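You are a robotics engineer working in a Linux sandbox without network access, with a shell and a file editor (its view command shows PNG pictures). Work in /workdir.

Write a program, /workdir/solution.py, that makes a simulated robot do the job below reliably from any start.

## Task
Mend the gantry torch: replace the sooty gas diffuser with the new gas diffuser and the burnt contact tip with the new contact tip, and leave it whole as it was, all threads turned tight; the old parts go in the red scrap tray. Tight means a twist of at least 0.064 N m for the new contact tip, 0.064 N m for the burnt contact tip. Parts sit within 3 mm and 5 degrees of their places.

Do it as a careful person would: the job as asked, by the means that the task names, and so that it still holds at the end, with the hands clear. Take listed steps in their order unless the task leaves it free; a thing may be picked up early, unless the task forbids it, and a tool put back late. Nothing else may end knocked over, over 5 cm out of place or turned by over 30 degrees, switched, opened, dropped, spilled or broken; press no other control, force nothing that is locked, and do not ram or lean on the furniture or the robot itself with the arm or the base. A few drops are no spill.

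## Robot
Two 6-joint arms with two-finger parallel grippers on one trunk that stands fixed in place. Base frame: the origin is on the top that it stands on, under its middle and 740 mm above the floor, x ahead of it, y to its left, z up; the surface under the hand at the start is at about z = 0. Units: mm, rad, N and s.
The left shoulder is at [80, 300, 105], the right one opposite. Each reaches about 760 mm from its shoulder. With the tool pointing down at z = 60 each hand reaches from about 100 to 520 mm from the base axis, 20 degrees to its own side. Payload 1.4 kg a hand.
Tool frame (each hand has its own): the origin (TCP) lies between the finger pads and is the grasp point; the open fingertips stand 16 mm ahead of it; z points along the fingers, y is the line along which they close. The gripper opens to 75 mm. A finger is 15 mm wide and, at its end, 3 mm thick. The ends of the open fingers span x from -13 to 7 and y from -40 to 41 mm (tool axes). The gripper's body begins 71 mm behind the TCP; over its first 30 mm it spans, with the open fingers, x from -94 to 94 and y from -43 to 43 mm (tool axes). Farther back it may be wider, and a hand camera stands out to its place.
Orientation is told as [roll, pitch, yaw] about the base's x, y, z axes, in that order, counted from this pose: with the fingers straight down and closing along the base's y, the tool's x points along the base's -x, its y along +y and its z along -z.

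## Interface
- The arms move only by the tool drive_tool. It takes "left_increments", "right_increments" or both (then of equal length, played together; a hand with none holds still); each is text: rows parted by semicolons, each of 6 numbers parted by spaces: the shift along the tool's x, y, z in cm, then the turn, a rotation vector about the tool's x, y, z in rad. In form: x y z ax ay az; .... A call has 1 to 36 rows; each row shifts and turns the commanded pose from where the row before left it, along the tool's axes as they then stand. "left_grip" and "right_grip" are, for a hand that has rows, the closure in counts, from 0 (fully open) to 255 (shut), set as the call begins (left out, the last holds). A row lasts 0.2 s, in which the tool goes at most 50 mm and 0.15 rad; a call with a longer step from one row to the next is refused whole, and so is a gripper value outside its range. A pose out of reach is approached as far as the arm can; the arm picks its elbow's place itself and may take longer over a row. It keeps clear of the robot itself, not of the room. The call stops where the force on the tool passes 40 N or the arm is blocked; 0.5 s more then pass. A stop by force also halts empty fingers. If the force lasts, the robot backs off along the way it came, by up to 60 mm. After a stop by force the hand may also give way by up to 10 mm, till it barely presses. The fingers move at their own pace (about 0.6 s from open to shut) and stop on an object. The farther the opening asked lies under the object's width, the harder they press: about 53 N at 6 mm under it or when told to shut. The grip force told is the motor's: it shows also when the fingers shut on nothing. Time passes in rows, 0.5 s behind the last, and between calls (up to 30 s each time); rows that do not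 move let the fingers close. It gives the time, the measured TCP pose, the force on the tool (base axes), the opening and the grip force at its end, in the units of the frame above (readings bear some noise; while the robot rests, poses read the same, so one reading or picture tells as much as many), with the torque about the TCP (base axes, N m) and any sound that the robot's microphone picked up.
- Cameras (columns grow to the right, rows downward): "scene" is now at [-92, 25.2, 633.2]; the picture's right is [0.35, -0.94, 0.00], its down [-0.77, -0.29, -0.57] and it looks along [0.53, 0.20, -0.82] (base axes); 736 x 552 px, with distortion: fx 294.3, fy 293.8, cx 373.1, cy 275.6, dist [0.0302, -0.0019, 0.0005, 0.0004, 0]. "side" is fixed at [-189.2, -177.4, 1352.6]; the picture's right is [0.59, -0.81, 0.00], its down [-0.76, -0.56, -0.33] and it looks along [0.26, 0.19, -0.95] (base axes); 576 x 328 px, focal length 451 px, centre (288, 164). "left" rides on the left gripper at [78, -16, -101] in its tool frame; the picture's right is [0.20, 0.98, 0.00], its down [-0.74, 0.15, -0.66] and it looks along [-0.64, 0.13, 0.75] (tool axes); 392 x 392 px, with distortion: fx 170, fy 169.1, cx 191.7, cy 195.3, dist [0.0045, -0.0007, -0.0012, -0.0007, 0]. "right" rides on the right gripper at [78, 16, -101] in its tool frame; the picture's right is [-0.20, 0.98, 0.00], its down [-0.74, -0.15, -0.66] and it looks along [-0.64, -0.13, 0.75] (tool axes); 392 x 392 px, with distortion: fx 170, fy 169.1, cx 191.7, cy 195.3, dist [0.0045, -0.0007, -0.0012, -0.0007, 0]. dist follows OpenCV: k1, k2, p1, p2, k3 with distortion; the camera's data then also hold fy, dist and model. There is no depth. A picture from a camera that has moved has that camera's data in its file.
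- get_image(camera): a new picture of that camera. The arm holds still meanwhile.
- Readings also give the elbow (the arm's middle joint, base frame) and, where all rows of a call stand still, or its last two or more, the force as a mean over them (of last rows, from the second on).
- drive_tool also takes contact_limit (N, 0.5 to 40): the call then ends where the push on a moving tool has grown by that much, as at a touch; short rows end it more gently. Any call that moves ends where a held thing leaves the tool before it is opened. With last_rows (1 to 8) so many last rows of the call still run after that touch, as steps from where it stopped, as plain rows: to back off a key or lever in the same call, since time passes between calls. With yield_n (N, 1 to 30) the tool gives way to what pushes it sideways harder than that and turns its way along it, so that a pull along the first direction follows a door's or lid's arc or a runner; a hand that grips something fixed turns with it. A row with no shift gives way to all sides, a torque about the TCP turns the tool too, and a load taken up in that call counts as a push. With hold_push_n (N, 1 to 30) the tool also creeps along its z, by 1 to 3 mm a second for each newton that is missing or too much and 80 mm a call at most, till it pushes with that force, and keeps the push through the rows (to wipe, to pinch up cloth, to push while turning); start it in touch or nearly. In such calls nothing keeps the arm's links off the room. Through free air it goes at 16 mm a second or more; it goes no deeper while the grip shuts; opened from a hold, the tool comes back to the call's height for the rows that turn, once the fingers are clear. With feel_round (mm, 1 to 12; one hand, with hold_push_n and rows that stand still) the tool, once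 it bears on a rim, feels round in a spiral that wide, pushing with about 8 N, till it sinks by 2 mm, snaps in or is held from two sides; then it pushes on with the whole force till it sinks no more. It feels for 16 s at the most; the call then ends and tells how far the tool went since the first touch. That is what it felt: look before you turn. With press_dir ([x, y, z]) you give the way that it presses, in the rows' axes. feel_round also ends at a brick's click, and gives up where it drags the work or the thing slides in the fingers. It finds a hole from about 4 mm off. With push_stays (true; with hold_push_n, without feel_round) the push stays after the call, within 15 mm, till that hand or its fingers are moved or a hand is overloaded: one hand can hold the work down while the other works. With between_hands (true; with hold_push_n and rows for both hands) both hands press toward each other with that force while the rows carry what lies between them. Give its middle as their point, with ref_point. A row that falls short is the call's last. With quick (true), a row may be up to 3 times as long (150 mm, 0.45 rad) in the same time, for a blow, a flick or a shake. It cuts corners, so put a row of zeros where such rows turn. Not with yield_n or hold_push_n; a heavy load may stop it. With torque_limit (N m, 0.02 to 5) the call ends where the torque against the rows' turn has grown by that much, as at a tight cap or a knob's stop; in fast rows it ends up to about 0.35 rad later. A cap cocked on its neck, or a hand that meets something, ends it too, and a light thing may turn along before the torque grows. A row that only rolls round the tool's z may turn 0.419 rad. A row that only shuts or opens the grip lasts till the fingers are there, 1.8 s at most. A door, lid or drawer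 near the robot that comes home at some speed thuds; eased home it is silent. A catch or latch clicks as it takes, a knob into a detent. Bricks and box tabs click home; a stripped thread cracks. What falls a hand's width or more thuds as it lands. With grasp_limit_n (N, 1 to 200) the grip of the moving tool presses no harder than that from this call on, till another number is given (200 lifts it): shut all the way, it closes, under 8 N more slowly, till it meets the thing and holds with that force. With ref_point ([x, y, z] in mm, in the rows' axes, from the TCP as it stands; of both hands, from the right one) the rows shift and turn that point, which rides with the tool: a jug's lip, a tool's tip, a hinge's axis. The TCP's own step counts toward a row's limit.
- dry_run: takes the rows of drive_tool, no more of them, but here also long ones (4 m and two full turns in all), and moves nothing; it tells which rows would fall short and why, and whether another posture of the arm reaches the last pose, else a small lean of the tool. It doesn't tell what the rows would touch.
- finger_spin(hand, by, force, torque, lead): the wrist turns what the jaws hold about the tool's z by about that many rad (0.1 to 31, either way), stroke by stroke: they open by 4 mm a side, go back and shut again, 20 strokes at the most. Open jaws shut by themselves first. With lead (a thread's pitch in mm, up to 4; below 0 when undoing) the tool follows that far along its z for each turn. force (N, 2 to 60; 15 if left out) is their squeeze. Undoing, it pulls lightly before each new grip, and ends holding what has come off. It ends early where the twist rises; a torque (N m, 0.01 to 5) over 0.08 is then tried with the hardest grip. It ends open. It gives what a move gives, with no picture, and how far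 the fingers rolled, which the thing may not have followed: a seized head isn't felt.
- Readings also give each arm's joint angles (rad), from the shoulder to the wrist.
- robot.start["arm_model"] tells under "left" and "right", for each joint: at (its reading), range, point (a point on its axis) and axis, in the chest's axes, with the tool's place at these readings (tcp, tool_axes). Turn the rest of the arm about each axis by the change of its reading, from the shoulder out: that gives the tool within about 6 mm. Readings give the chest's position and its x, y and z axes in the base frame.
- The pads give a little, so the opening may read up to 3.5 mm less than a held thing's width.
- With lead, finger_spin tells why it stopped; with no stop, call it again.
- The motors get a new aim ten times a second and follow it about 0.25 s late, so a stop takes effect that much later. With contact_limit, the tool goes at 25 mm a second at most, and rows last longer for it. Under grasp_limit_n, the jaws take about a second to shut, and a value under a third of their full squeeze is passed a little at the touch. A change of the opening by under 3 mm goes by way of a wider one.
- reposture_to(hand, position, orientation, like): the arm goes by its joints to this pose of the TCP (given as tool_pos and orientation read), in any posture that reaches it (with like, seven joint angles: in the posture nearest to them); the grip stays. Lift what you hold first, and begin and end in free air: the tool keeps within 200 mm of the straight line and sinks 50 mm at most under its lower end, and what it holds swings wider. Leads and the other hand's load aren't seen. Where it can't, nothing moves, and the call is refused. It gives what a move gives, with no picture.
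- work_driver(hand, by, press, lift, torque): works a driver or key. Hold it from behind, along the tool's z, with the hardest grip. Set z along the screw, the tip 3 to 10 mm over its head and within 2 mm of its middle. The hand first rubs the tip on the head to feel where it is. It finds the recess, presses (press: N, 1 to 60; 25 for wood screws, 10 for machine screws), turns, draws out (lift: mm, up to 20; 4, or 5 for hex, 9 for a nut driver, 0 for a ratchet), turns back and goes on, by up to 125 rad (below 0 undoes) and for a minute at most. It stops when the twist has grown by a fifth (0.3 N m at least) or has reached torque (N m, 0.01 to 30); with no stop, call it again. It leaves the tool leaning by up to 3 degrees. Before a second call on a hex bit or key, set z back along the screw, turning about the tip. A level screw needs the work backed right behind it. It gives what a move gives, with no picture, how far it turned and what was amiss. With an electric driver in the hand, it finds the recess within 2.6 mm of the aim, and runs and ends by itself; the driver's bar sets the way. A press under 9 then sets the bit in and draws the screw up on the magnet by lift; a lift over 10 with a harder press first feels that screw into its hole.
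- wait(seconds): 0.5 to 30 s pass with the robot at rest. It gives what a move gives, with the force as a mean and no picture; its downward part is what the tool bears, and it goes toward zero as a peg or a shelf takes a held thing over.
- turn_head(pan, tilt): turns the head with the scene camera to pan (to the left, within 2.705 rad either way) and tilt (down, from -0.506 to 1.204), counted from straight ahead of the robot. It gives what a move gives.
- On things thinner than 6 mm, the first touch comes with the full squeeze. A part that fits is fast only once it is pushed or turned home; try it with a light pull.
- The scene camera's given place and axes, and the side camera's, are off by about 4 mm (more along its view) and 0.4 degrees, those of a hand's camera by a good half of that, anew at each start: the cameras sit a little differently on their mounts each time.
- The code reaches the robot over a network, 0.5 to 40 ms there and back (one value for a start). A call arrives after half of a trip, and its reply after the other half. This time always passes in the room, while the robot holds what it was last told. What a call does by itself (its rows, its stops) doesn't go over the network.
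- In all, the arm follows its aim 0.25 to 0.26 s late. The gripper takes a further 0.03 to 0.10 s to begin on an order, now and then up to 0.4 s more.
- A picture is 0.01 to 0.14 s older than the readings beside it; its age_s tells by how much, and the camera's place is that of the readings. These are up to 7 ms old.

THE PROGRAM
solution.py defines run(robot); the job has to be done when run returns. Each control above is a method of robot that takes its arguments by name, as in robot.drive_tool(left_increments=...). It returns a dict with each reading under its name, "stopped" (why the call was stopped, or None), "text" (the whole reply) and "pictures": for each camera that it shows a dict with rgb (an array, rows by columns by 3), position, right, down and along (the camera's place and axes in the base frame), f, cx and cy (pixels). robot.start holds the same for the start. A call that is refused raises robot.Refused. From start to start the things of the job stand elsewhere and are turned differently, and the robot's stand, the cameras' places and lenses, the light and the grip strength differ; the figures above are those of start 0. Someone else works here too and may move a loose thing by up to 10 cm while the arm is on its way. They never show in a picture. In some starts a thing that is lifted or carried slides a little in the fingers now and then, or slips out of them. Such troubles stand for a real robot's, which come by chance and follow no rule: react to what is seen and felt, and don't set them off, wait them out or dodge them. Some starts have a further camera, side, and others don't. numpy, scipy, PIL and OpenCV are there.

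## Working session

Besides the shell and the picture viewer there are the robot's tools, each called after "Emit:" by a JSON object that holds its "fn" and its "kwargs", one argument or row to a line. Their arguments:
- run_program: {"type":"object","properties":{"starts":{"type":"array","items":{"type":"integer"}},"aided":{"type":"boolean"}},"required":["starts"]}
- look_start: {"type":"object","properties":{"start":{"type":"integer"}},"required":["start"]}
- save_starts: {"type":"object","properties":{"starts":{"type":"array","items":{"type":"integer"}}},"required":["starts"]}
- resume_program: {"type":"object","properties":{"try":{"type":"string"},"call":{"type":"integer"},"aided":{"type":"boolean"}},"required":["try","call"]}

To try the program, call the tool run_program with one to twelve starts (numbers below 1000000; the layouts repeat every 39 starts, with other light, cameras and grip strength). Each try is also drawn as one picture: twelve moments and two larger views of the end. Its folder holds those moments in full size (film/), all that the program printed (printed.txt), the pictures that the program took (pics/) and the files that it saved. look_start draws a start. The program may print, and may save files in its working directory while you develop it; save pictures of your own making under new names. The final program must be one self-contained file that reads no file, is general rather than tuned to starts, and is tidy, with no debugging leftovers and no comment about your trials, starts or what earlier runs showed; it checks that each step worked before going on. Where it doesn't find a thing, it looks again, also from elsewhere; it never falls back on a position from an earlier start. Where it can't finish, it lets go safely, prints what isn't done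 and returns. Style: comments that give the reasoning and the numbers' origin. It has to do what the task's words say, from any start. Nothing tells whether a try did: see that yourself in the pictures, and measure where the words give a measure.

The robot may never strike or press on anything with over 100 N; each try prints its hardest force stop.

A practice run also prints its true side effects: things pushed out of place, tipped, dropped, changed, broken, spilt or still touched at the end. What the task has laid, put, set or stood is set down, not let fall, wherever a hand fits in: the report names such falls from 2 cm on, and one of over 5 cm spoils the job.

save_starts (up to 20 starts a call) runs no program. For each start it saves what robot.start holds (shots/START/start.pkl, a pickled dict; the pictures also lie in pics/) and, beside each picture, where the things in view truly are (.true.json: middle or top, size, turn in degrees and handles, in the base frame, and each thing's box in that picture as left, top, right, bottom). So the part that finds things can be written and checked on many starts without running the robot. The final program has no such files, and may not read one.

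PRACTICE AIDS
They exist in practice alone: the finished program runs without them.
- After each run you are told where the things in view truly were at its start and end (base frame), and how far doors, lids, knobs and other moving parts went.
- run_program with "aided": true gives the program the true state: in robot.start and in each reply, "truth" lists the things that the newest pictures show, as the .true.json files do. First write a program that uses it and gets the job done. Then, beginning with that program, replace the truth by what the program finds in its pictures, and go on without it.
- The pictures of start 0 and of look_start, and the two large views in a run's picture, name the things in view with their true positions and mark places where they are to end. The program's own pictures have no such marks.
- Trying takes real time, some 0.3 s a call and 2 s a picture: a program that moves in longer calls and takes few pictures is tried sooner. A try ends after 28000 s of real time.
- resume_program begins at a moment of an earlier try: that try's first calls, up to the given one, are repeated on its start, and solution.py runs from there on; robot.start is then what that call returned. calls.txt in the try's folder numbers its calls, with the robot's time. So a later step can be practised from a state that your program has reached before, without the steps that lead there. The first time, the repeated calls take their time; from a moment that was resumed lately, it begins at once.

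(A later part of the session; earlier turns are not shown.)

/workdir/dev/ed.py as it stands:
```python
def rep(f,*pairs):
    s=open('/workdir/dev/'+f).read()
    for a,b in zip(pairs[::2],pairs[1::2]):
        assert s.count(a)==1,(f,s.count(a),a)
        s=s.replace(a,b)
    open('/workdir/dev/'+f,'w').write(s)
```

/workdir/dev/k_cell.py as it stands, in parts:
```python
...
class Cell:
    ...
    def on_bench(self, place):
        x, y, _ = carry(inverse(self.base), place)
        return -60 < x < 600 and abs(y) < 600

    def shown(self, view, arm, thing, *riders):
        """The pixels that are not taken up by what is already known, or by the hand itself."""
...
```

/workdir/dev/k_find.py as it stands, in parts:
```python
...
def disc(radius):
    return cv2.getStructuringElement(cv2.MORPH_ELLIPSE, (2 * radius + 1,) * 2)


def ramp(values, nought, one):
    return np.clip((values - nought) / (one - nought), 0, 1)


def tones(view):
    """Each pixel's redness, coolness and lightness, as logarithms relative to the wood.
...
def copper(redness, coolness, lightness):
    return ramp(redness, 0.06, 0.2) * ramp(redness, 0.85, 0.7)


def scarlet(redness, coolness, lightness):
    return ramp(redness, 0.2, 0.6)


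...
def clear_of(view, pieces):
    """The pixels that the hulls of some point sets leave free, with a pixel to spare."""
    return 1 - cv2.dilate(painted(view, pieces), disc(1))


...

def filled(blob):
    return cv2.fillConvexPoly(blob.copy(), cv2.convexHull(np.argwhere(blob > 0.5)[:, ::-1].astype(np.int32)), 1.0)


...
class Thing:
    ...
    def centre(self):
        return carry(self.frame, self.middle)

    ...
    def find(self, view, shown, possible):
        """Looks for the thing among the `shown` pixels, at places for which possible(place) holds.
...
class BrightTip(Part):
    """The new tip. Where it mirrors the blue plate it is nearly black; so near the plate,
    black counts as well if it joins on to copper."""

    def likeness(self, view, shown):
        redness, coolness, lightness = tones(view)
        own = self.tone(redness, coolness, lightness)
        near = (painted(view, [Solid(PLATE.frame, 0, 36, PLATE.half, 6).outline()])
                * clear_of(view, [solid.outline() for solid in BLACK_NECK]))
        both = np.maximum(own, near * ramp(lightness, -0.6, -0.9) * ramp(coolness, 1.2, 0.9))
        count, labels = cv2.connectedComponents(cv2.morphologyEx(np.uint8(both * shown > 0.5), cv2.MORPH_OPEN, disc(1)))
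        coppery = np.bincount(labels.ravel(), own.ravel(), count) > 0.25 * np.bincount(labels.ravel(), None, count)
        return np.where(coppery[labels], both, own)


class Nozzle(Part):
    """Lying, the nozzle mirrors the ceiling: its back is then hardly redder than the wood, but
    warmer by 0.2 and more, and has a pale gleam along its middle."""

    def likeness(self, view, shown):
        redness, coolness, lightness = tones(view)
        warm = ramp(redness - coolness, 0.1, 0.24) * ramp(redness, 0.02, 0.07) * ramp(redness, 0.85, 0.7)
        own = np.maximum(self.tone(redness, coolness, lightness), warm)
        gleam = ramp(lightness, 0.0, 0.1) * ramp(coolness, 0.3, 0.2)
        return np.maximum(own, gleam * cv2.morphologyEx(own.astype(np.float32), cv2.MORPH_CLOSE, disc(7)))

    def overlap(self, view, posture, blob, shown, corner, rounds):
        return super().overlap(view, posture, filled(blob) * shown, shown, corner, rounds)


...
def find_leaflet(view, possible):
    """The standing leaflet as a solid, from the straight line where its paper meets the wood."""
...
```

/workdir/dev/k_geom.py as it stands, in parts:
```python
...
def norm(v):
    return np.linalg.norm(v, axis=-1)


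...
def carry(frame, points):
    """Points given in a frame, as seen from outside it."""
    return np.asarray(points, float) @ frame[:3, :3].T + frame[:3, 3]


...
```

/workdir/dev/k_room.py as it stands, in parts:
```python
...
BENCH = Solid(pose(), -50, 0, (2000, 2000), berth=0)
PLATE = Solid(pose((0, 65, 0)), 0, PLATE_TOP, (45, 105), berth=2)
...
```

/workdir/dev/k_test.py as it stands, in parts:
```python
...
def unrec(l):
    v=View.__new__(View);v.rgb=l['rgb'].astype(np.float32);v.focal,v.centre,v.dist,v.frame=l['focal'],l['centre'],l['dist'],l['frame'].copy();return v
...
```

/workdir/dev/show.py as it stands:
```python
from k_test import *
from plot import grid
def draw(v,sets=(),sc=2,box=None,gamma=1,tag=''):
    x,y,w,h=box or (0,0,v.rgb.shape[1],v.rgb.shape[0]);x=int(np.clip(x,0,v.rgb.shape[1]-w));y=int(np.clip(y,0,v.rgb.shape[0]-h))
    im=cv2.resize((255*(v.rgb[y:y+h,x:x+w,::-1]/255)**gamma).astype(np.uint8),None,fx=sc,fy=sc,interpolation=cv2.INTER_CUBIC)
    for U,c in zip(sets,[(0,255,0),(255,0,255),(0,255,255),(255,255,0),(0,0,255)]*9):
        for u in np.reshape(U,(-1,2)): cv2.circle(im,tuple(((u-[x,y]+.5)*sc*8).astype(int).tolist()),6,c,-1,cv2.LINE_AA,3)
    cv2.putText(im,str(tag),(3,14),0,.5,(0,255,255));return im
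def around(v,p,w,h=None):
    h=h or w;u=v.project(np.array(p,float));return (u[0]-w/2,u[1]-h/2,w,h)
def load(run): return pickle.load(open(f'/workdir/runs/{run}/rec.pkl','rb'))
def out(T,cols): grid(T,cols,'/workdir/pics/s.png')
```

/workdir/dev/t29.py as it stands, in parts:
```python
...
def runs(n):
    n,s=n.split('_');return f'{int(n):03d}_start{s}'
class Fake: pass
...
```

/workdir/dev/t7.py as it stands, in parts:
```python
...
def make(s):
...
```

```bash
cd /workdir/dev && cat > t31.py <<'EOF'
import pickle,numpy as np,sys
for v in sys.argv[1:]:
    A=pickle.load(open('/tmp/t29_%s_53_160.pkl'%v,'rb'));print(v)
    for k,R in A.items():
        h=R[R[:,1]==0]
        print(' ',k,'head %.2f/%.3f'%(h[:,2].mean(),np.nanmean(h[:,4])),' '.join('%d:%.2f/%.2f'%(r[0],r[2],r[4]) for r in R if r[1] and r[5]<222))
EOF
python3 t31.py cur 0.1,0.24,3,-0.1,0.05,0.06,0.2; sed -n 1,292p k_vis.py
```

```text
cur
  53_160 head 0.70/0.046 17:0.80/0.05 28:0.68/-0.04 37:0.85/0.04 38:0.84/0.06 40:0.00/nan 42:0.00/nan 43:0.00/nan 44:0.71/0.03 45:0.00/nan 46:0.63/-0.02 47:0.71/0.02 48:0.63/-0.00 49:0.00/nan 51:0.00/nan 52:0.72/0.01 53:0.00/nan 54:0.67/-0.01 55:0.72/0.06 56:0.00/nan 62:0.00/nan 71:0.65/-0.02
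  53_157 head 0.84/0.021 31:0.88/0.06 32:0.84/0.06 34:0.87/0.06 35:0.86/0.06
  53_164 head 0.78/0.025 38:0.82/0.03 39:0.82/0.03
  50_118 head 0.81/0.038 29:0.88/0.07 30:0.85/0.08
  50_121 head 0.54/0.011 27:0.73/-0.03 30:0.85/0.05 31:0.86/0.06
  50_125 head 0.77/0.025 30:0.82/0.03 31:0.81/0.02
  43_82 head 0.69/0.028 26:0.67/-0.05 29:0.85/0.05 30:0.85/0.06
  43_86 head 0.74/0.016 29:0.82/0.03 30:0.81/0.02
  42_79 head 0.81/0.051 28:0.89/0.06 29:0.87/0.08
  40_47 head 0.80/0.014 30:0.81/0.02 31:0.80/0.03
0.1,0.24,3,-0.1,0.05,0.06,0.2
  53_160 head 0.77/0.037 17:0.85/0.06 28:0.68/-0.05 37:0.86/0.04 38:0.84/0.06 40:0.86/0.07 42:0.86/0.06 43:0.79/0.04 44:0.90/0.08 45:0.84/0.06 46:0.89/0.07 47:0.86/0.06 48:0.86/0.07 49:0.89/0.07 51:0.86/0.07 52:0.86/0.05 53:0.85/0.07 54:0.80/0.03 55:0.90/0.09 56:0.83/0.06 62:0.87/0.06 71:0.87/0.06
  53_157 head 0.84/0.021 31:0.88/0.06 32:0.84/0.06 34:0.87/0.06 35:0.86/0.06
  53_164 head 0.78/0.027 38:0.82/0.03 39:0.82/0.03
  50_118 head 0.83/0.034 29:0.88/0.07 30:0.85/0.08
  50_121 head 0.66/-0.008 27:0.72/-0.03 30:0.85/0.05 31:0.86/0.05
  50_125 head 0.79/0.026 30:0.82/0.03 31:0.81/0.03
  43_82 head 0.76/0.035 26:0.67/-0.06 29:0.86/0.05 30:0.85/0.06
  43_86 head 0.79/-0.001 29:0.82/0.03 30:0.81/0.02
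  42_79 head 0.85/0.033 28:0.89/0.06 29:0.87/0.08
  40_47 head 0.80/0.012 30:0.81/0.02 31:0.81/0.03
from k_geom import *

# ---------------------------------------------------------------------------
# Pictures, and fitting a known outline to their edges
# ---------------------------------------------------------------------------


def given_pose(picture):
    """The camera's pose as the robot tells it; its rounded axes are made square again."""
    u, _, v = np.linalg.svd(np.array([picture["right"], picture["down"], picture["along"]], float).T)
    return pose(picture["position"], u @ v)


class View:
    """A picture with its lens and the best known pose of its camera."""

    def __init__(self, picture, frame):
        self.rgb = picture["rgb"].astype(np.float32)
        self.focal = np.array([picture["f"], picture.get("fy", picture["f"])], float)
        self.centre = np.array([picture["cx"], picture["cy"]]) - 0.5  # to pixel middles
        self.dist = np.array(picture.get("dist", np.zeros(5)), float)
        self.frame = frame

    @property
    def eye(self):
        return self.frame[:3, 3]

    def project(self, points, thing=np.eye(4)):
        """Pixels of points that are given in the frame `thing`."""
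        local = carry(inverse(self.frame) @ thing, points)
        depth = np.maximum(local[..., 2], 1.0)
        x, y = np.clip(local[..., 0] / depth, -3, 3), np.clip(local[..., 1] / depth, -3, 3)
        k1, k2, p1, p2, k3 = self.dist
        r2 = x * x + y * y
        gain = 1 + k1 * r2 + k2 * r2**2 + k3 * r2**3
        return self.centre + self.focal * np.stack(
            [x * gain + 2 * p1 * x * y + p2 * (r2 + 2 * x * x),
             y * gain + p1 * (r2 + 2 * y * y) + 2 * p2 * x * y], -1)

    def ray(self, pixels):
        pixels = np.asarray(pixels, float)
        lens = np.array([[self.focal[0], 0, self.centre[0]], [0, self.focal[1], self.centre[1]], [0, 0, 1]])
        flat = cv2.undistortPoints(pixels.reshape(-1, 1, 2), lens, self.dist).reshape(pixels.shape)
        return np.concatenate([flat, np.ones(pixels.shape[:-1] + (1,))], -1) @ self.frame[:3, :3].T

    def on_level(self, pixels, height):
        ray = self.ray(pixels)
        return self.eye + ray * ((height - self.eye[2]) / ray[..., 2])[..., None]

    def inside(self, pixels, border=3):
        return ((pixels > border) & (pixels < np.array(self.rgb.shape[1::-1]) - 1 - border)).all(-1)

    def colour(self, pixels):
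        where = [pixels[..., 1], pixels[..., 0]]
        return np.stack([map_coordinates(self.rgb[..., i], where, order=1, mode="nearest")
                         for i in range(3)], -1)

    def edges(self, outline, thing, reach, weights=None):
        """Searches across an outline, `reach` pixels each way, for the colour step.

        An outline is points, its tangents there and the outward directions. With weights,
        only a rise of that colour mix toward the outside counts. Gives the edges' pixels,
        their normals, their strength and the colours within and without.
        """
        points, tangents, outward = outline
        pixels = self.project(points, thing)
        normals = unit((self.project(points + 0.1 * tangents, thing) - pixels)[:, ::-1] * [1, -1])
        normals *= np.sign(dot(normals, self.project(points + 0.1 * outward, thing) - pixels))[:, None]
        offsets = np.arange(-reach - 1, reach + 1.01, 0.25)
        colours = self.colour(pixels[:, None] + offsets[:, None] * normals[:, None])
        steps, offsets = colours[:, 8:] - colours[:, :-8], offsets[4:-4]
        steps = norm(steps) if weights is None else steps @ weights
        best = np.argmax(steps * np.exp(-0.5 * (offsets / reach) ** 2), 1)
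        strength = steps[np.arange(len(points)), best]
        crest = np.maximum(steps - strength[:, None] / 2, 0) * (abs(offsets - offsets[best, None]) < 1.6)
        shift = crest @ offsets / (crest.sum(1) + 1e-9)
        found = pixels + shift[:, None] * normals
        strength = strength * (self.inside(found) & (abs(shift) < reach - 0.3))
        return found, normals, strength, self.colour(found - 2 * normals), self.colour(found + 2 * normals)


EDGE_NOISE = 0.4  # px; thrice an edge's own scatter, since neighbouring edges err alike


def match(view, find_edges, thing, doubt, reaches, step=np.zeros(6), blur=1e-3):
    """Fits the pose of a thing to the picture's edges, searching ever closer.

    `doubt` is the covariance of a step in the thing's own frame. find_edges(thing, reach)
    gives model points, their edge pixels and normals. All edges may lie some `blur` pixels
    too far out or in, lest a small thing's seeming size be taken for its distance. Returns
    the step, its covariance and the number of edges that agree with the result.
    """
    prior, state = np.linalg.inv(block_diag(doubt, blur**2)), np.r_[step, 0]
    for reach in reaches:
        points, found, normals = find_edges(thing @ nudge(state[:6]), reach)
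        scale = max(EDGE_NOISE, (reach - 2) / 3)
        for _ in range(4):
            frame = thing @ nudge(state[:6])
            pixels = view.project(points, frame)
            misses = dot(pixels - found, normals) + state[6]
            slopes = np.stack([dot(view.project(points + 0.01 * axis, frame) - pixels, normals) / 0.01
                               for axis in np.eye(3)], -1)
            slopes = np.c_[slopes @ turn(state[3:6]).T, np.cross(points, slopes), np.ones(len(points))]
            weighted = slopes.T / (1 + (misses / scale) ** 2) ** 1.5 / scale**2
            information = weighted @ slopes + prior
            state = state - np.linalg.solve(information, weighted @ misses + prior @ state)
    return state[:6], np.linalg.inv(information)[:6, :6], int(np.sum(abs(misses) < 0.7))


def joined(parts):
    return [np.concatenate(column) for column in zip(*parts)]


def chosen(columns, which):
    return [column[which] for column in columns]


def segment(start, end, count, outward):
    start, end = np.asarray(start, float), np.asarray(end, float)
    points = start + (np.arange(count)[:, None] + 0.5) / count * (end - start)
    return points, np.tile(unit(end - start), (count, 1)), np.tile(outward, (count, 1))


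def circle(centre, radius, count=12):
    angles = np.arange(count) * 2 * np.pi / count
    outward = np.c_[np.cos(angles), np.sin(angles), np.zeros(count)]
    return np.asarray(centre) + radius * outward, np.cross(UP, outward), outward


def silhouette(profile, eye, spacing=1.5):
    """The outline of a solid turned about z, from its (height, radius) profile."""
    profile = np.array([(profile[0][0], 0), *profile, (profile[-1][0], 0)], float)
    runs = np.diff(profile, axis=0)
    faces = unit(np.c_[-runs[:, 1], runs[:, 0]])
    bearing, parts = np.arctan2(eye[1], eye[0]), []
    for (z, r), (dz, dr), (nz, nr) in zip(profile, runs, faces):
        cosine = (nr * r + nz * (z - eye[2])) / (nr * np.hypot(*eye[:2]) + 1e-9)
        if dz > 0.4 and abs(cosine) < 1:
            for angle in bearing + np.arccos(cosine), bearing - np.arccos(cosine):
                out = np.array([np.cos(angle), np.sin(angle), 0])
                parts.append(segment(z * UP + r * out, (z + dz) * UP + (r + dr) * out,
                                     int(np.ceil(dz / spacing)), nr * out + nz * UP))
    for k in range(1, len(profile) - 1):
        if runs[k - 1, 0] * runs[k, 1] < runs[k - 1, 1] * runs[k, 0]:  # a convex rim
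            z, r = profile[k]
            points, tangents, out = circle(z * UP, r, max(12, int(2 * np.pi * r / spacing)))
            below, above = [nr * out + nz * UP for nz, nr in faces[k - 1:k + 1]]
            grazed = dot(below, eye - points) * dot(above, eye - points) < 0
            parts.append(chosen((points, tangents, below + above), grazed))
    points, tangents, outward = joined(parts)
    sight = unit(eye - points)
    return points, tangents, unit(outward - sight * dot(outward, sight)[:, None])


def in_turned(profile, points, margin=0.0):
    heights, radii = np.array(profile, float).T
    radius = np.interp(points[..., 2], heights, radii + margin, left=-1, right=-1)
    return np.hypot(points[..., 0], points[..., 1]) < radius


def hidden(points, eye, solid, start=3.0):
    """Whether the lines of sight to points pass through a solid."""
    lengths = norm(eye - points)[:, None]
    runs = np.minimum(np.arange(start, 220, 1.5), np.maximum(lengths - 30, start))
    return solid(points[:, None] + runs[..., None] * unit(eye - points)[:, None]).any(1)


# ---------------------------------------------------------------------------
# The fingers, as the hand cameras show them (tool frame)
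# ---------------------------------------------------------------------------

FULL_OPENING = 75.0
# Corners of a finger's outline: x, distance out from the pad's face, z.
FINGER_OUTLINE = np.array([(-37.3, 0.3, -26), (-21.3, 0.3, -3), (-5.5, 0, 14.8), (5, 0.2, 15.3),
                           (6.1, 2.4, 14.9), (6.1, 4.3, 5), (5.8, 6.2, -5), (6.6, 7.8, -15), (6, 12.9, -25)])
RED_RISE = np.array([1.0, 0, 0])


def in_hand(points, opening, margin=1.5):
    """Whether points lie in the fingers or the gripper's body."""
    x, y, z = np.moveaxis(points, -1, 0)
    out = abs(y) - opening / 2
    back = np.interp(z, [-55, -15, 15], [38, 8, 2.5])
    finger = ((z < 15.3 + margin) & (x < 6.5 + margin) & (x > -6 - 0.85 * (15 - z) - margin)
              & (out > -margin) & (out < back + margin))
    return finger | (z < -50) & (x < 0) & (abs(y) < 75)


def finger_edges(view, tool, reach):
    eye, parts = carry(inverse(tool), view.eye), []
    for side in 1, -1:
        corners = (FINGER_OUTLINE + LEFTWARD * FULL_OPENING / 2) * [1, side, 1]
        for start, end, count in zip(corners, corners[1:], (8, 8, 4, 2, 5, 5, 5, 5)):
            parts.append(segment(start, end, count, side * unit(np.cross(end - start, start - eye))))
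    outline = joined(parts)
    found, normals, strength, _, _ = view.edges(outline, tool, reach, RED_RISE)
    return chosen((outline[0], found, normals), strength > 25)


# ---------------------------------------------------------------------------
# The torch. The world frame has its origin on the table under the torch's
# upright axis; its x and y run along the edges of the blue plate. Sizes are
# measured in the hand cameras' pictures.
# ---------------------------------------------------------------------------

PLATE_CORNERS = np.array([(45, -40), (45, 170), (-45, 170), (-45, -40)], float)
PLATE_TOP = 8.0
WASHERS = ([(x, y, 9.95, 5.57) for x in (36, -36) for y in (-31, 161)]
           + [(x, 102.2, 44.1, 6.1) for x in (16, -16)])


def is_blue(colours):
    return colours[..., 2] > 1.25 * colours[..., 0] + 6


def in_torch(points, top):
    """Whether points lie in the upright stack, the level neck or its clamp."""
    x, y, z = np.moveaxis(points, -1, 0)
    return ((np.hypot(x, y) < 15) & (z > 14) & (z < top)
            | (np.hypot(x, z - 27) < np.where(y > 122, 17, 13)) & (y > 0) & (y < 165)
            | (abs(x) < 25) & (y > 79) & (y < 125) & (z < 42.5))


def plate_outline(eye):
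    parts = []
    for start, end in zip(PLATE_CORNERS, np.roll(PLATE_CORNERS, -1, 0)):
        outward = np.cross(np.r_[unit(end - start), 0], UP)
        # On the near side the blue ends low on the flank, on the far side at the top edge.
        height = 2.0 if (eye[:2] - start) @ outward[:2] > 0 else PLATE_TOP
        inset = 0.01 * (end - start)
        parts.append(segment([*start + inset, height], [*end - inset, height],
                             int(norm(end - start) / 4), outward))
    for *centre, radius in WASHERS:
        points, tangents, outward = circle(centre, radius)
        parts.append((points, tangents, -outward))
    return joined(parts)


def plate_edges(view, torch, reach, solid):
    eye = carry(inverse(torch), view.eye)
    outline = plate_outline(eye)
    found, normals, strength, within, without = view.edges(outline, torch, reach, RED_RISE)
    good = (is_blue(within) & (strength > 20) & (without[:, 0] > 0.8 * without[:, 2])
            & ~hidden(outline[0], eye, solid))
    return chosen((outline[0], found, normals), good)


def turned_edges(view, thing, reach, profile, solid, top=np.inf):
    """Edges along the silhouette of a round part up to `top`, but for what `solid` (world frame) hides."""
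    eye = carry(inverse(thing), view.eye)
    outline = silhouette(profile, eye)
    beside = outline[0] + 0.7 * outline[2]
    seen = ((outline[0][:, 2] < top) & ~hidden(beside, eye, lambda p: in_turned(profile, p), 0)
            & ~hidden(carry(thing, beside), view.eye, solid, 0))
    if not seen.any():
        return np.zeros((0, 3)), np.zeros((0, 2)), np.zeros((0, 2))
    outline = chosen(outline, seen)
    found, normals, strength, _, _ = view.edges(outline, thing, reach)
    return chosen((outline[0], found, normals), strength > 18)


def blue_patch(view):
    """The pixels of the largest blue patch that could be the plate, or None.

    The leaflet's drawings of it are smaller, the bench's blue frame is off the table."""
    blue = (view.rgb[..., 2] > 1.4 * view.rgb[..., 0] + 10) & (view.rgb[..., 2] > 45)
    blue = cv2.morphologyEx(blue.astype(np.uint8), cv2.MORPH_OPEN, np.ones((2, 2)))
    count, labels, stats, middles = cv2.connectedComponentsWithStats(blue)
    for label in 1 + np.argsort(-stats[1:, cv2.CC_STAT_AREA])[:8]:
        place = view.on_level(middles[label], PLATE_TOP)
        if stats[label, cv2.CC_STAT_AREA] > 600 and view.ray(middles[label])[2] < 0 and norm(place - 65 * LEFTWARD) < 200:
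            return np.argwhere(labels == label)[:, ::-1].astype(np.int32)
    return None


def rough_torch(view, doubt):
    """Where the torch seems to stand in a view that may be ten degrees off: the plate's
    border is drawn to the convex hull of the blue patch."""
    patch = blue_patch(view)
    if patch is None:
        return None
    hull = copy.copy(view)
    hull.rgb = cv2.fillConvexPoly(np.full_like(view.rgb, 255), cv2.convexHull(patch), (0, 0, 0))
    border = chosen(plate_outline(view.eye), slice(-12 * len(WASHERS)))
    swing = np.cross(unit(np.array([0, 55, PLATE_TOP]) - view.eye), unit(view.ray(patch.mean(0))))
    start = step_of(pose(view.eye) @ pose(rotation=turn(swing)) @ pose(-view.eye))

    def edges(torch, reach):
        found, normals, strength, _, _ = hull.edges(border, torch, reach, RED_RISE)
        return chosen((border[0], found, normals), strength > 50)

    return match(view, edges, np.eye(4), doubt, (40, 25, 15, 8), start)[0]
```

```bash
cd /workdir/dev && cat > e.py <<'EOF'
import ed
ed.rep('k_find.py',
'''def scarlet(redness''','''def mirroring(redness, coolness, lightness):
    """Copper that mirrors the ceiling is hardly redder than the wood, but warmer by 0.2 and more."""
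    return ramp(redness - coolness, 0.1, 0.24) * ramp(redness, 0.02, 0.07) * ramp(redness, 0.85, 0.7)


def scarlet(redness''',
'''def filled(blob):''','''def with_gleam(likeness, shades, radius):
    """Adds the pale gleam along a lying copper part: light pixels in a gap under twice the radius."""
    _, coolness, lightness = shades
    gleam = ramp(lightness, 0.0, 0.1) * ramp(coolness, 0.3, 0.2)
    return np.maximum(likeness, gleam * cv2.morphologyEx(likeness.astype(np.float32), cv2.MORPH_CLOSE, disc(radius)))


def filled(blob):''',
'''    """The new tip. Where it mirrors the blue plate it is nearly black; so near the plate,
    black counts as well if it joins on to copper."""

    def likeness(self, view, shown):
        redness, coolness, lightness = tones(view)
        own = self.tone(redness, coolness, lightness)
''','''    """The new tip. Its upper flat may mirror the ceiling; only light pixels count as that, or
    the blurred rim would hide the shoulder that tells its ends apart. Where it mirrors the blue
    plate it is nearly black; so near the plate, black counts as well if it joins on to copper."""

    def likeness(self, view, shown):
        shades = _, coolness, lightness = tones(view)
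        own = with_gleam(np.maximum(self.tone(*shades), mirroring(*shades) * ramp(lightness, -0.1, 0.05)), shades, 3)
''',
'''    """Lying, the nozzle mirrors the ceiling: its back is then hardly redder than the wood, but
    warmer by 0.2 and more, and has a pale gleam along its middle."""

    def likeness(self, view, shown):
        redness, coolness, lightness = tones(view)
        warm = ramp(redness - coolness, 0.1, 0.24) * ramp(redness, 0.02, 0.07) * ramp(redness, 0.85, 0.7)
        own = np.maximum(self.tone(redness, coolness, lightness), warm)
        gleam = ramp(lightness, 0.0, 0.1) * ramp(coolness, 0.3, 0.2)
        return np.maximum(own, gleam * cv2.morphologyEx(own.astype(np.float32), cv2.MORPH_CLOSE, disc(7)))
''','''    """Lying, the nozzle mirrors the ceiling all along its back."""

    def likeness(self, view, shown):
        shades = tones(view)
        return with_gleam(np.maximum(self.tone(*shades), mirroring(*shades)), shades, 7)
''')
EOF
ST="52_140 52_141 52_142 52_143 52_144 52_145 52_146 52_148 52_149 52_150 52_151 52_152 53_153 53_154 53_155 53_156 53_158 53_159 53_161 53_162 53_163 50_116 50_117 50_119 50_120 50_122 50_123 50_124 50_126 50_127"
cp k_find.py /tmp/k_find_old.py
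python3 t29.py cur $ST > /tmp/old_st.txt 2>&1 &
sleep 8; python3 e.py; python3 t29.py cur $ST > /tmp/new_st.txt 2>&1; wait; paste -d'\n' /tmp/old_st.txt /tmp/new_st.txt
```

```text
52_140 | head n7 miss0 fit0.90 err1.5/1.5 mar0.325 wrong0 | hand n3 miss0 fit0.94 err1.8/2.7 mar0.291 wrong0
52_140 | head n7 miss0 fit0.91 err1.6/1.7 mar0.312 wrong0 | hand n3 miss0 fit0.94 err1.8/2.7 mar0.291 wrong0
52_141 | head n8 miss0 fit0.70 err1.4/1.6 mar0.347 wrong0 | hand n11 miss0 fit0.92 err1.0/2.2 mar0.161 wrong0
52_141 | head n8 miss0 fit0.77 err0.6/0.7 mar0.380 wrong0 | hand n11 miss0 fit0.92 err1.0/2.2 mar0.161 wrong0
52_142 | head n7 miss0 fit0.91 err0.2/0.2 mar0.184 wrong0 | hand n15 miss0 fit0.90 err0.9/1.9 mar0.173 wrong0
52_142 | head n7 miss0 fit0.91 err0.2/0.2 mar0.184 wrong0 | hand n16 miss0 fit0.91 err0.7/2.1 mar0.186 wrong0
52_143 | head n7 miss0 fit0.85 err0.2/0.3 mar0.163 wrong0 | hand n16 miss2 fit0.88 err1.1/16.4 mar0.153 wrong1
52_143 | head n7 miss0 fit0.88 err0.5/0.6 mar0.172 wrong0 | hand n16 miss2 fit0.91 err1.3/16.4 mar0.165 wrong1
52_144 | head n7 miss0 fit0.91 err1.3/1.4 mar0.239 wrong0 | hand n2 miss0 fit0.89 err2.1/2.1 mar0.109 wrong0
52_144 | head n7 miss0 fit0.91 err1.5/1.6 mar0.240 wrong0 | hand n2 miss0 fit0.89 err2.1/2.1 mar0.109 wrong0
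52_145 | head n7 miss0 fit0.82 err0.5/0.6 mar0.287 wrong0 | hand n11 miss0 fit0.91 err1.1/2.0 mar0.134 wrong0
52_145 | head n7 miss0 fit0.91 err1.4/1.5 mar0.332 wrong0 | hand n11 miss0 fit0.92 err1.3/2.1 mar0.133 wrong0
52_146 | head n7 miss0 fit0.78 err0.4/0.5 mar0.317 wrong0 | hand n11 miss0 fit0.87 err1.5/2.5 mar0.143 wrong0
52_146 | head n7 miss0 fit0.84 err0.3/0.6 mar0.345 wrong0 | hand n11 miss0 fit0.91 err1.4/2.2 mar0.152 wrong0
52_148 | head n7 miss0 fit0.80 err0.7/0.7 mar0.217 wrong0 | hand n16 miss4 fit0.88 err0.7/1.6 mar0.178 wrong0
52_148 | head n7 miss0 fit0.87 err0.8/1.0 mar0.225 wrong0 | hand n16 miss4 fit0.91 err0.9/1.7 mar0.189 wrong0
52_149 | head n7 miss0 fit0.76 err0.5/0.6 mar0.325 wrong0 | hand n18 miss0 fit0.89 err0.5/1.1 mar0.163 wrong0
52_149 | head n7 miss0 fit0.78 err0.5/0.5 mar0.335 wrong0 | hand n18 miss0 fit0.92 err1.0/1.6 mar0.159 wrong0
52_150 | head n7 miss0 fit0.72 err0.7/0.8 mar0.401 wrong0 | hand n10 miss2 fit0.91 err1.1/1.6 mar0.178 wrong0
52_150 | head n7 miss0 fit0.86 err0.7/0.8 mar0.475 wrong0 | hand n10 miss2 fit0.92 err1.1/1.6 mar0.187 wrong0
52_151 | head n7 miss0 fit0.74 err2.0/2.0 mar0.157 wrong0 | hand n20 miss1 fit0.88 err0.8/19.5 mar0.164 wrong2
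52_151 | head n7 miss0 fit0.74 err1.9/2.1 mar0.157 wrong0 | hand n20 miss1 fit0.90 err1.1/20.7 mar0.164 wrong2
52_152 | head n8 miss8 fit0.00 err0.0/0.0 mar0.000 wrong0 | hand n21 miss3 fit0.75 err1.3/29.5 mar0.114 wrong3
52_152 | head n8 miss8 fit0.00 err0.0/0.0 mar0.000 wrong0 | hand n21 miss3 fit0.75 err1.3/29.5 mar0.115 wrong3
53_153 | head n11 miss0 fit0.87 err1.1/1.2 mar0.166 wrong0 | hand n3 miss0 fit0.89 err1.1/1.7 mar0.158 wrong0
53_153 | head n11 miss0 fit0.87 err1.1/1.2 mar0.167 wrong0 | hand n3 miss0 fit0.89 err1.1/1.7 mar0.158 wrong0
53_154 | head n10 miss0 fit0.90 err0.2/0.3 mar0.170 wrong0 | hand n10 miss0 fit0.89 err0.5/19.0 mar0.096 wrong1
53_154 | head n10 miss0 fit0.90 err0.3/0.4 mar0.162 wrong0 | hand n10 miss0 fit0.89 err0.5/19.0 mar0.096 wrong1
53_155 | head n9 miss0 fit0.68 err1.8/2.1 mar0.361 wrong0 | hand n15 miss0 fit0.88 err0.9/31.2 mar0.175 wrong1
53_155 | head n9 miss0 fit0.69 err1.7/2.0 mar0.364 wrong0 | hand n15 miss0 fit0.91 err1.2/35.1 mar0.186 wrong1
53_156 | head n8 miss0 fit0.81 err0.9/1.0 mar0.198 wrong0 | hand n15 miss0 fit0.89 err1.2/3.7 mar0.191 wrong0
53_156 | head n8 miss0 fit0.91 err1.0/1.2 mar0.203 wrong0 | hand n15 miss0 fit0.91 err1.3/3.9 mar0.196 wrong0
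53_158 | head n8 miss8 fit0.00 err0.0/0.0 mar0.000 wrong0 | hand n20 miss3 fit0.74 err2.6/29.4 mar0.045 wrong5
53_158 | head n8 miss8 fit0.00 err0.0/0.0 mar0.000 wrong0 | hand n20 miss3 fit0.74 err2.6/29.4 mar0.045 wrong5
53_159 | head n9 miss0 fit0.84 err0.3/0.6 mar0.163 wrong0 | hand n15 miss1 fit0.90 err1.3/5.5 mar0.188 wrong0
53_159 | head n9 miss0 fit0.89 err1.4/1.7 mar0.171 wrong0 | hand n15 miss1 fit0.91 err1.5/5.2 mar0.195 wrong0
53_161 | head n10 miss0 fit0.87 err0.4/0.5 mar0.307 wrong0 | hand n17 miss0 fit0.93 err0.9/2.0 mar0.158 wrong0
53_161 | head n10 miss0 fit0.91 err0.6/0.8 mar0.326 wrong0 | hand n17 miss0 fit0.93 err1.0/2.5 mar0.162 wrong0
53_162 | head n9 miss0 fit0.92 err1.0/1.2 mar0.154 wrong0 | hand n14 miss0 fit0.91 err0.6/1.4 mar0.161 wrong0
53_162 | head n9 miss0 fit0.91 err1.2/1.4 mar0.154 wrong0 | hand n14 miss0 fit0.92 err0.7/1.4 mar0.166 wrong0
53_163 | head n9 miss0 fit0.83 err0.6/0.7 mar0.254 wrong0 | hand n6 miss1 fit0.90 err0.8/1.5 mar0.100 wrong0
53_163 | head n9 miss0 fit0.84 err0.6/0.7 mar0.258 wrong0 | hand n6 miss1 fit0.90 err1.1/1.6 mar0.107 wrong0
50_116 | head n7 miss0 fit0.73 err1.6/1.7 mar0.379 wrong0 | hand n14 miss0 fit0.90 err1.1/36.0 mar0.186 wrong1
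50_116 | head n7 miss0 fit0.77 err1.4/1.5 mar0.399 wrong0 | hand n14 miss0 fit0.92 err1.3/36.7 mar0.193 wrong1
50_117 | head n7 miss0 fit0.79 err1.7/1.8 mar0.181 wrong0 | hand n15 miss1 fit0.88 err1.3/19.9 mar0.112 wrong3
50_117 | head n7 miss0 fit0.87 err0.6/1.1 mar0.186 wrong0 | hand n15 miss1 fit0.91 err1.5/20.0 mar0.120 wrong3
50_119 | head n6 miss6 fit0.00 err0.0/0.0 mar0.000 wrong0 | hand n20 miss5 fit0.73 err4.3/31.7 mar0.016 wrong6
50_119 | head n6 miss6 fit0.00 err0.0/0.0 mar0.000 wrong0 | hand n20 miss5 fit0.74 err4.4/31.7 mar0.015 wrong6
50_120 | head n7 miss0 fit0.83 err0.9/0.9 mar0.166 wrong0 | hand n15 miss1 fit0.90 err1.3/4.1 mar0.202 wrong0
50_120 | head n7 miss0 fit0.89 err1.9/2.1 mar0.183 wrong0 | hand n15 miss1 fit0.92 err0.9/4.1 mar0.214 wrong0
50_122 | head n7 miss0 fit0.88 err0.6/0.7 mar0.318 wrong0 | hand n15 miss0 fit0.93 err1.1/1.5 mar0.213 wrong0
50_122 | head n7 miss0 fit0.91 err0.6/0.9 mar0.333 wrong0 | hand n15 miss0 fit0.93 err1.2/1.6 mar0.214 wrong0
50_123 | head n7 miss0 fit0.88 err0.8/0.9 mar0.150 wrong0 | hand n13 miss0 fit0.90 err0.7/1.3 mar0.138 wrong0
50_123 | head n7 miss0 fit0.88 err1.2/1.3 mar0.127 wrong0 | hand n13 miss0 fit0.91 err0.8/1.3 mar0.142 wrong0
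50_124 | head n7 miss0 fit0.85 err0.5/0.7 mar0.258 wrong0 | hand n8 miss1 fit0.85 err0.7/16.9 mar0.061 wrong1
50_124 | head n7 miss0 fit0.89 err1.4/1.5 mar0.255 wrong0 | hand n8 miss1 fit0.86 err0.8/16.9 mar0.069 wrong1
50_126 | head n7 miss0 fit0.88 err0.4/0.6 mar0.153 wrong0 | hand n10 miss0 fit0.90 err0.7/2.0 mar0.241 wrong0
50_126 | head n7 miss0 fit0.88 err0.7/0.9 mar0.157 wrong0 | hand n10 miss0 fit0.90 err0.7/2.5 mar0.245 wrong0
50_127 | head n7 miss0 fit0.86 err1.2/1.3 mar0.242 wrong0 | hand n14 miss0 fit0.91 err1.6/19.5 mar0.075 wrong2
50_127 | head n7 miss0 fit0.90 err1.8/2.1 mar0.241 wrong0 | hand n14 miss0 fit0.91 err1.9/2.3 mar0.083 wrong0
ALL cur head 231 miss 22 fit 0.829 err [0.7 1.6 2.1] margin 0.242 wrong 0 false 0
ALL cur head 231 miss 22 fit 0.863 err [1.  1.7 2.1] margin 0.251 wrong 0 false 0
ALL cur hand 393 miss 25 fit 0.875 err [ 1.1  3.7 36. ] margin 0.147 wrong 26 false 0
ALL cur hand 394 miss 25 fit 0.889 err [ 1.2  3.7 36.7] margin 0.152 wrong 24 false 0
```

```bash
cd /workdir/dev && cat > t32.py <<'EOF'
# false detections of the new tip once it is off the bench
from t29 import *
n=0;hits=[]
for run in sys.argv[1:]:
    s=int(run.split('_')[1])%39;L=load(runs(run));j=make(s);th=j.new_tip;true=th.frame.copy();real=j.arms
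    for i,l in enumerate(L):
        v=unrec(l)
        for t in j.things:
            if t is not th:t.frame=l['things'][t.name];t.mounted=t.frame is not None and t.frame[2,3]>50
        arm=None
        if l['tag']=='survey':j.leaflet=find_leaflet(v,j.on_bench) or j.leaflet;j.arms=real
        else:
            if i<2 or (i<5 and l['h']=='left') or l['load']:continue
            arm=Fake();arm.name=l['h'];arm.hand=l['hand'];arm.opening=l['opening'];arm.held=l['held'];arm.load=None
            j.arms=[a for a in real if a.name!=arm.name]
        f=l['things'][th.name];tr=l['truth'].get(th.name);c=tr[0] if tr else carry(f if f is not None else true,th.middle)
        sh=j.shown(v,arm,th)*clear_of(v,[c+22*np.array([(x,y,z) for x in(-1.3,1.3) for y in(-1.3,1.3) for z in (-1.3,1.3)])])
        th.frame=None;th.votes=0;th.floors=[PLATE,BENCH];n+=1
        if th.find(v,sh,lambda p:j.on_bench(p) and (not arm or norm(p-v.eye)<330)):
            print(run,i,l['h'],'fit %.2f'%th.fit,th.centre.round(),th.standing,flush=True)
print(n,'views')
EOF
A="52_140 52_141 52_142 52_143 52_144 52_145 52_146 52_148 52_149 52_150 52_151 52_152"; B="50_116 50_117 50_118 50_119 50_120 50_121 50_122 50_123 50_124 50_125 50_126 50_127"
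python3 t32.py $A > /tmp/a.txt 2>&1 & python3 t32.py $B > /tmp/b.txt 2>&1; wait; cat /tmp/a.txt /tmp/b.txt
LY="53_160 53_157 53_164 50_118 50_121 50_125 43_82 43_86 42_79 40_47"; python3 t29.py cur $LY | tail -2; python3 t31.py cur
```

```text
451 views
446 views
ALL cur head 81 miss 0 fit 0.787 err [1.4 2.2 5.7] margin 0.023 wrong 9 false 0
ALL cur hand 96 miss 5 fit 0.818 err [1.4 2.8 3.9] margin 0.036 wrong 11 false 0
cur
  53_160 head 0.77/0.037 17:0.85/0.06 28:0.68/-0.05 37:0.86/0.04 38:0.84/0.06 40:0.86/0.07 42:0.86/0.06 43:0.78/0.03 44:0.89/0.08 45:0.84/0.06 46:0.89/0.07 47:0.86/0.06 48:0.86/0.07 49:0.89/0.07 51:0.86/0.07 52:0.86/0.05 53:0.85/0.07 54:0.80/0.03 55:0.90/0.09 56:0.83/0.06 62:0.87/0.06 71:0.87/0.06
  53_157 head 0.84/0.021 31:0.88/0.06 32:0.84/0.06 34:0.87/0.06 35:0.86/0.06
  53_164 head 0.78/0.027 38:0.82/0.03 39:0.82/0.03
  50_118 head 0.83/0.034 29:0.88/0.07 30:0.85/0.08
  50_121 head 0.66/-0.008 27:0.72/-0.03 30:0.85/0.05 31:0.86/0.05
  50_125 head 0.79/0.026 30:0.82/0.03 31:0.81/0.03
  43_82 head 0.76/0.035 26:0.67/-0.06 29:0.86/0.05 30:0.85/0.06
  43_86 head 0.79/-0.001 29:0.82/0.03 30:0.81/0.02
  42_79 head 0.85/0.033 28:0.89/0.06 29:0.87/0.08
  40_47 head 0.80/0.012 30:0.81/0.02 31:0.81/0.03
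```

```bash
cd /workdir/dev && cat probe_fuzz.py && cat sm.py && printf "import sys\nsys.path.insert(0,'/workdir/dev')\nfrom probe_fuzz import run\n" > ../solution.py
```

```text
# development only: interrupts the job at random moves, to exercise the recovery
from wrap import *
import wrap,random
def run(robot):
    rng=random.Random(int(abs(robot.start['left_tool_pos'][0]*1000+robot.start['right_tool_pos'][1]*77)))
    f=Arm.follow;state={'next':rng.randint(15,110),'n':0}
    def follow(a,*x,**k):
        f(a,*x,**k)
        if NCALL[0]>=state['next'] and state['n']<6:
            state['n']+=1;state['next']=NCALL[0]+rng.randint(40,170)
            fr=[s.name for s in traceback.extract_stack()[:-1] if 'k_' in s.filename]
            raise Trouble('INJECTED in '+'>'.join(fr[2:]))
    Arm.follow=follow
    wrap.run(robot)
# sm.py run : short summary of each start of a run
import sys,glob,re,pickle,numpy as np
np.set_printoptions(precision=1,suppress=True,linewidth=200)
for r in sys.argv[1:]:
  for d in sorted(glob.glob('/workdir/runs/%03d_start*'%int(r))):
    T=open(d+'/log.txt').read().replace('np.float64','');L=pickle.load(open(d+'/rec.pkl','rb'))
    def sec(a,b):
        m=re.search(a+r' ========(.*?)(%s ========|\Z)'%b,T,re.S);return m.group(1) if m else ''
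    def tr(s):return len(set(re.findall(r'^ *(\d+) +\d+ foot_height',s,re.M)))
    heard=re.findall(r"heard: ([^']*)'",T)
    t=L[-1]['truth'];nz=t.get('long copper nozzle')
    print(d[-11:],'tries',tr(sec('fit_diffuser','fit_tip')),tr(sec('fit_tip','fit_nozzle')),tr(sec('fit_nozzle','xxx')),heard,re.findall(r'tighten (.*)',T),re.findall(r'fit_nozzle \[(.*)\]',T)[-1:] and re.findall(r'fit_nozzle \[(.*)\]',T)[-1].split()[2],nz and nz[1:],re.findall('TROUBLE (.*)',T),'oor',T.count('oor:'),'dry',T.count('dry:'),'settle',T.count('settle'))
```

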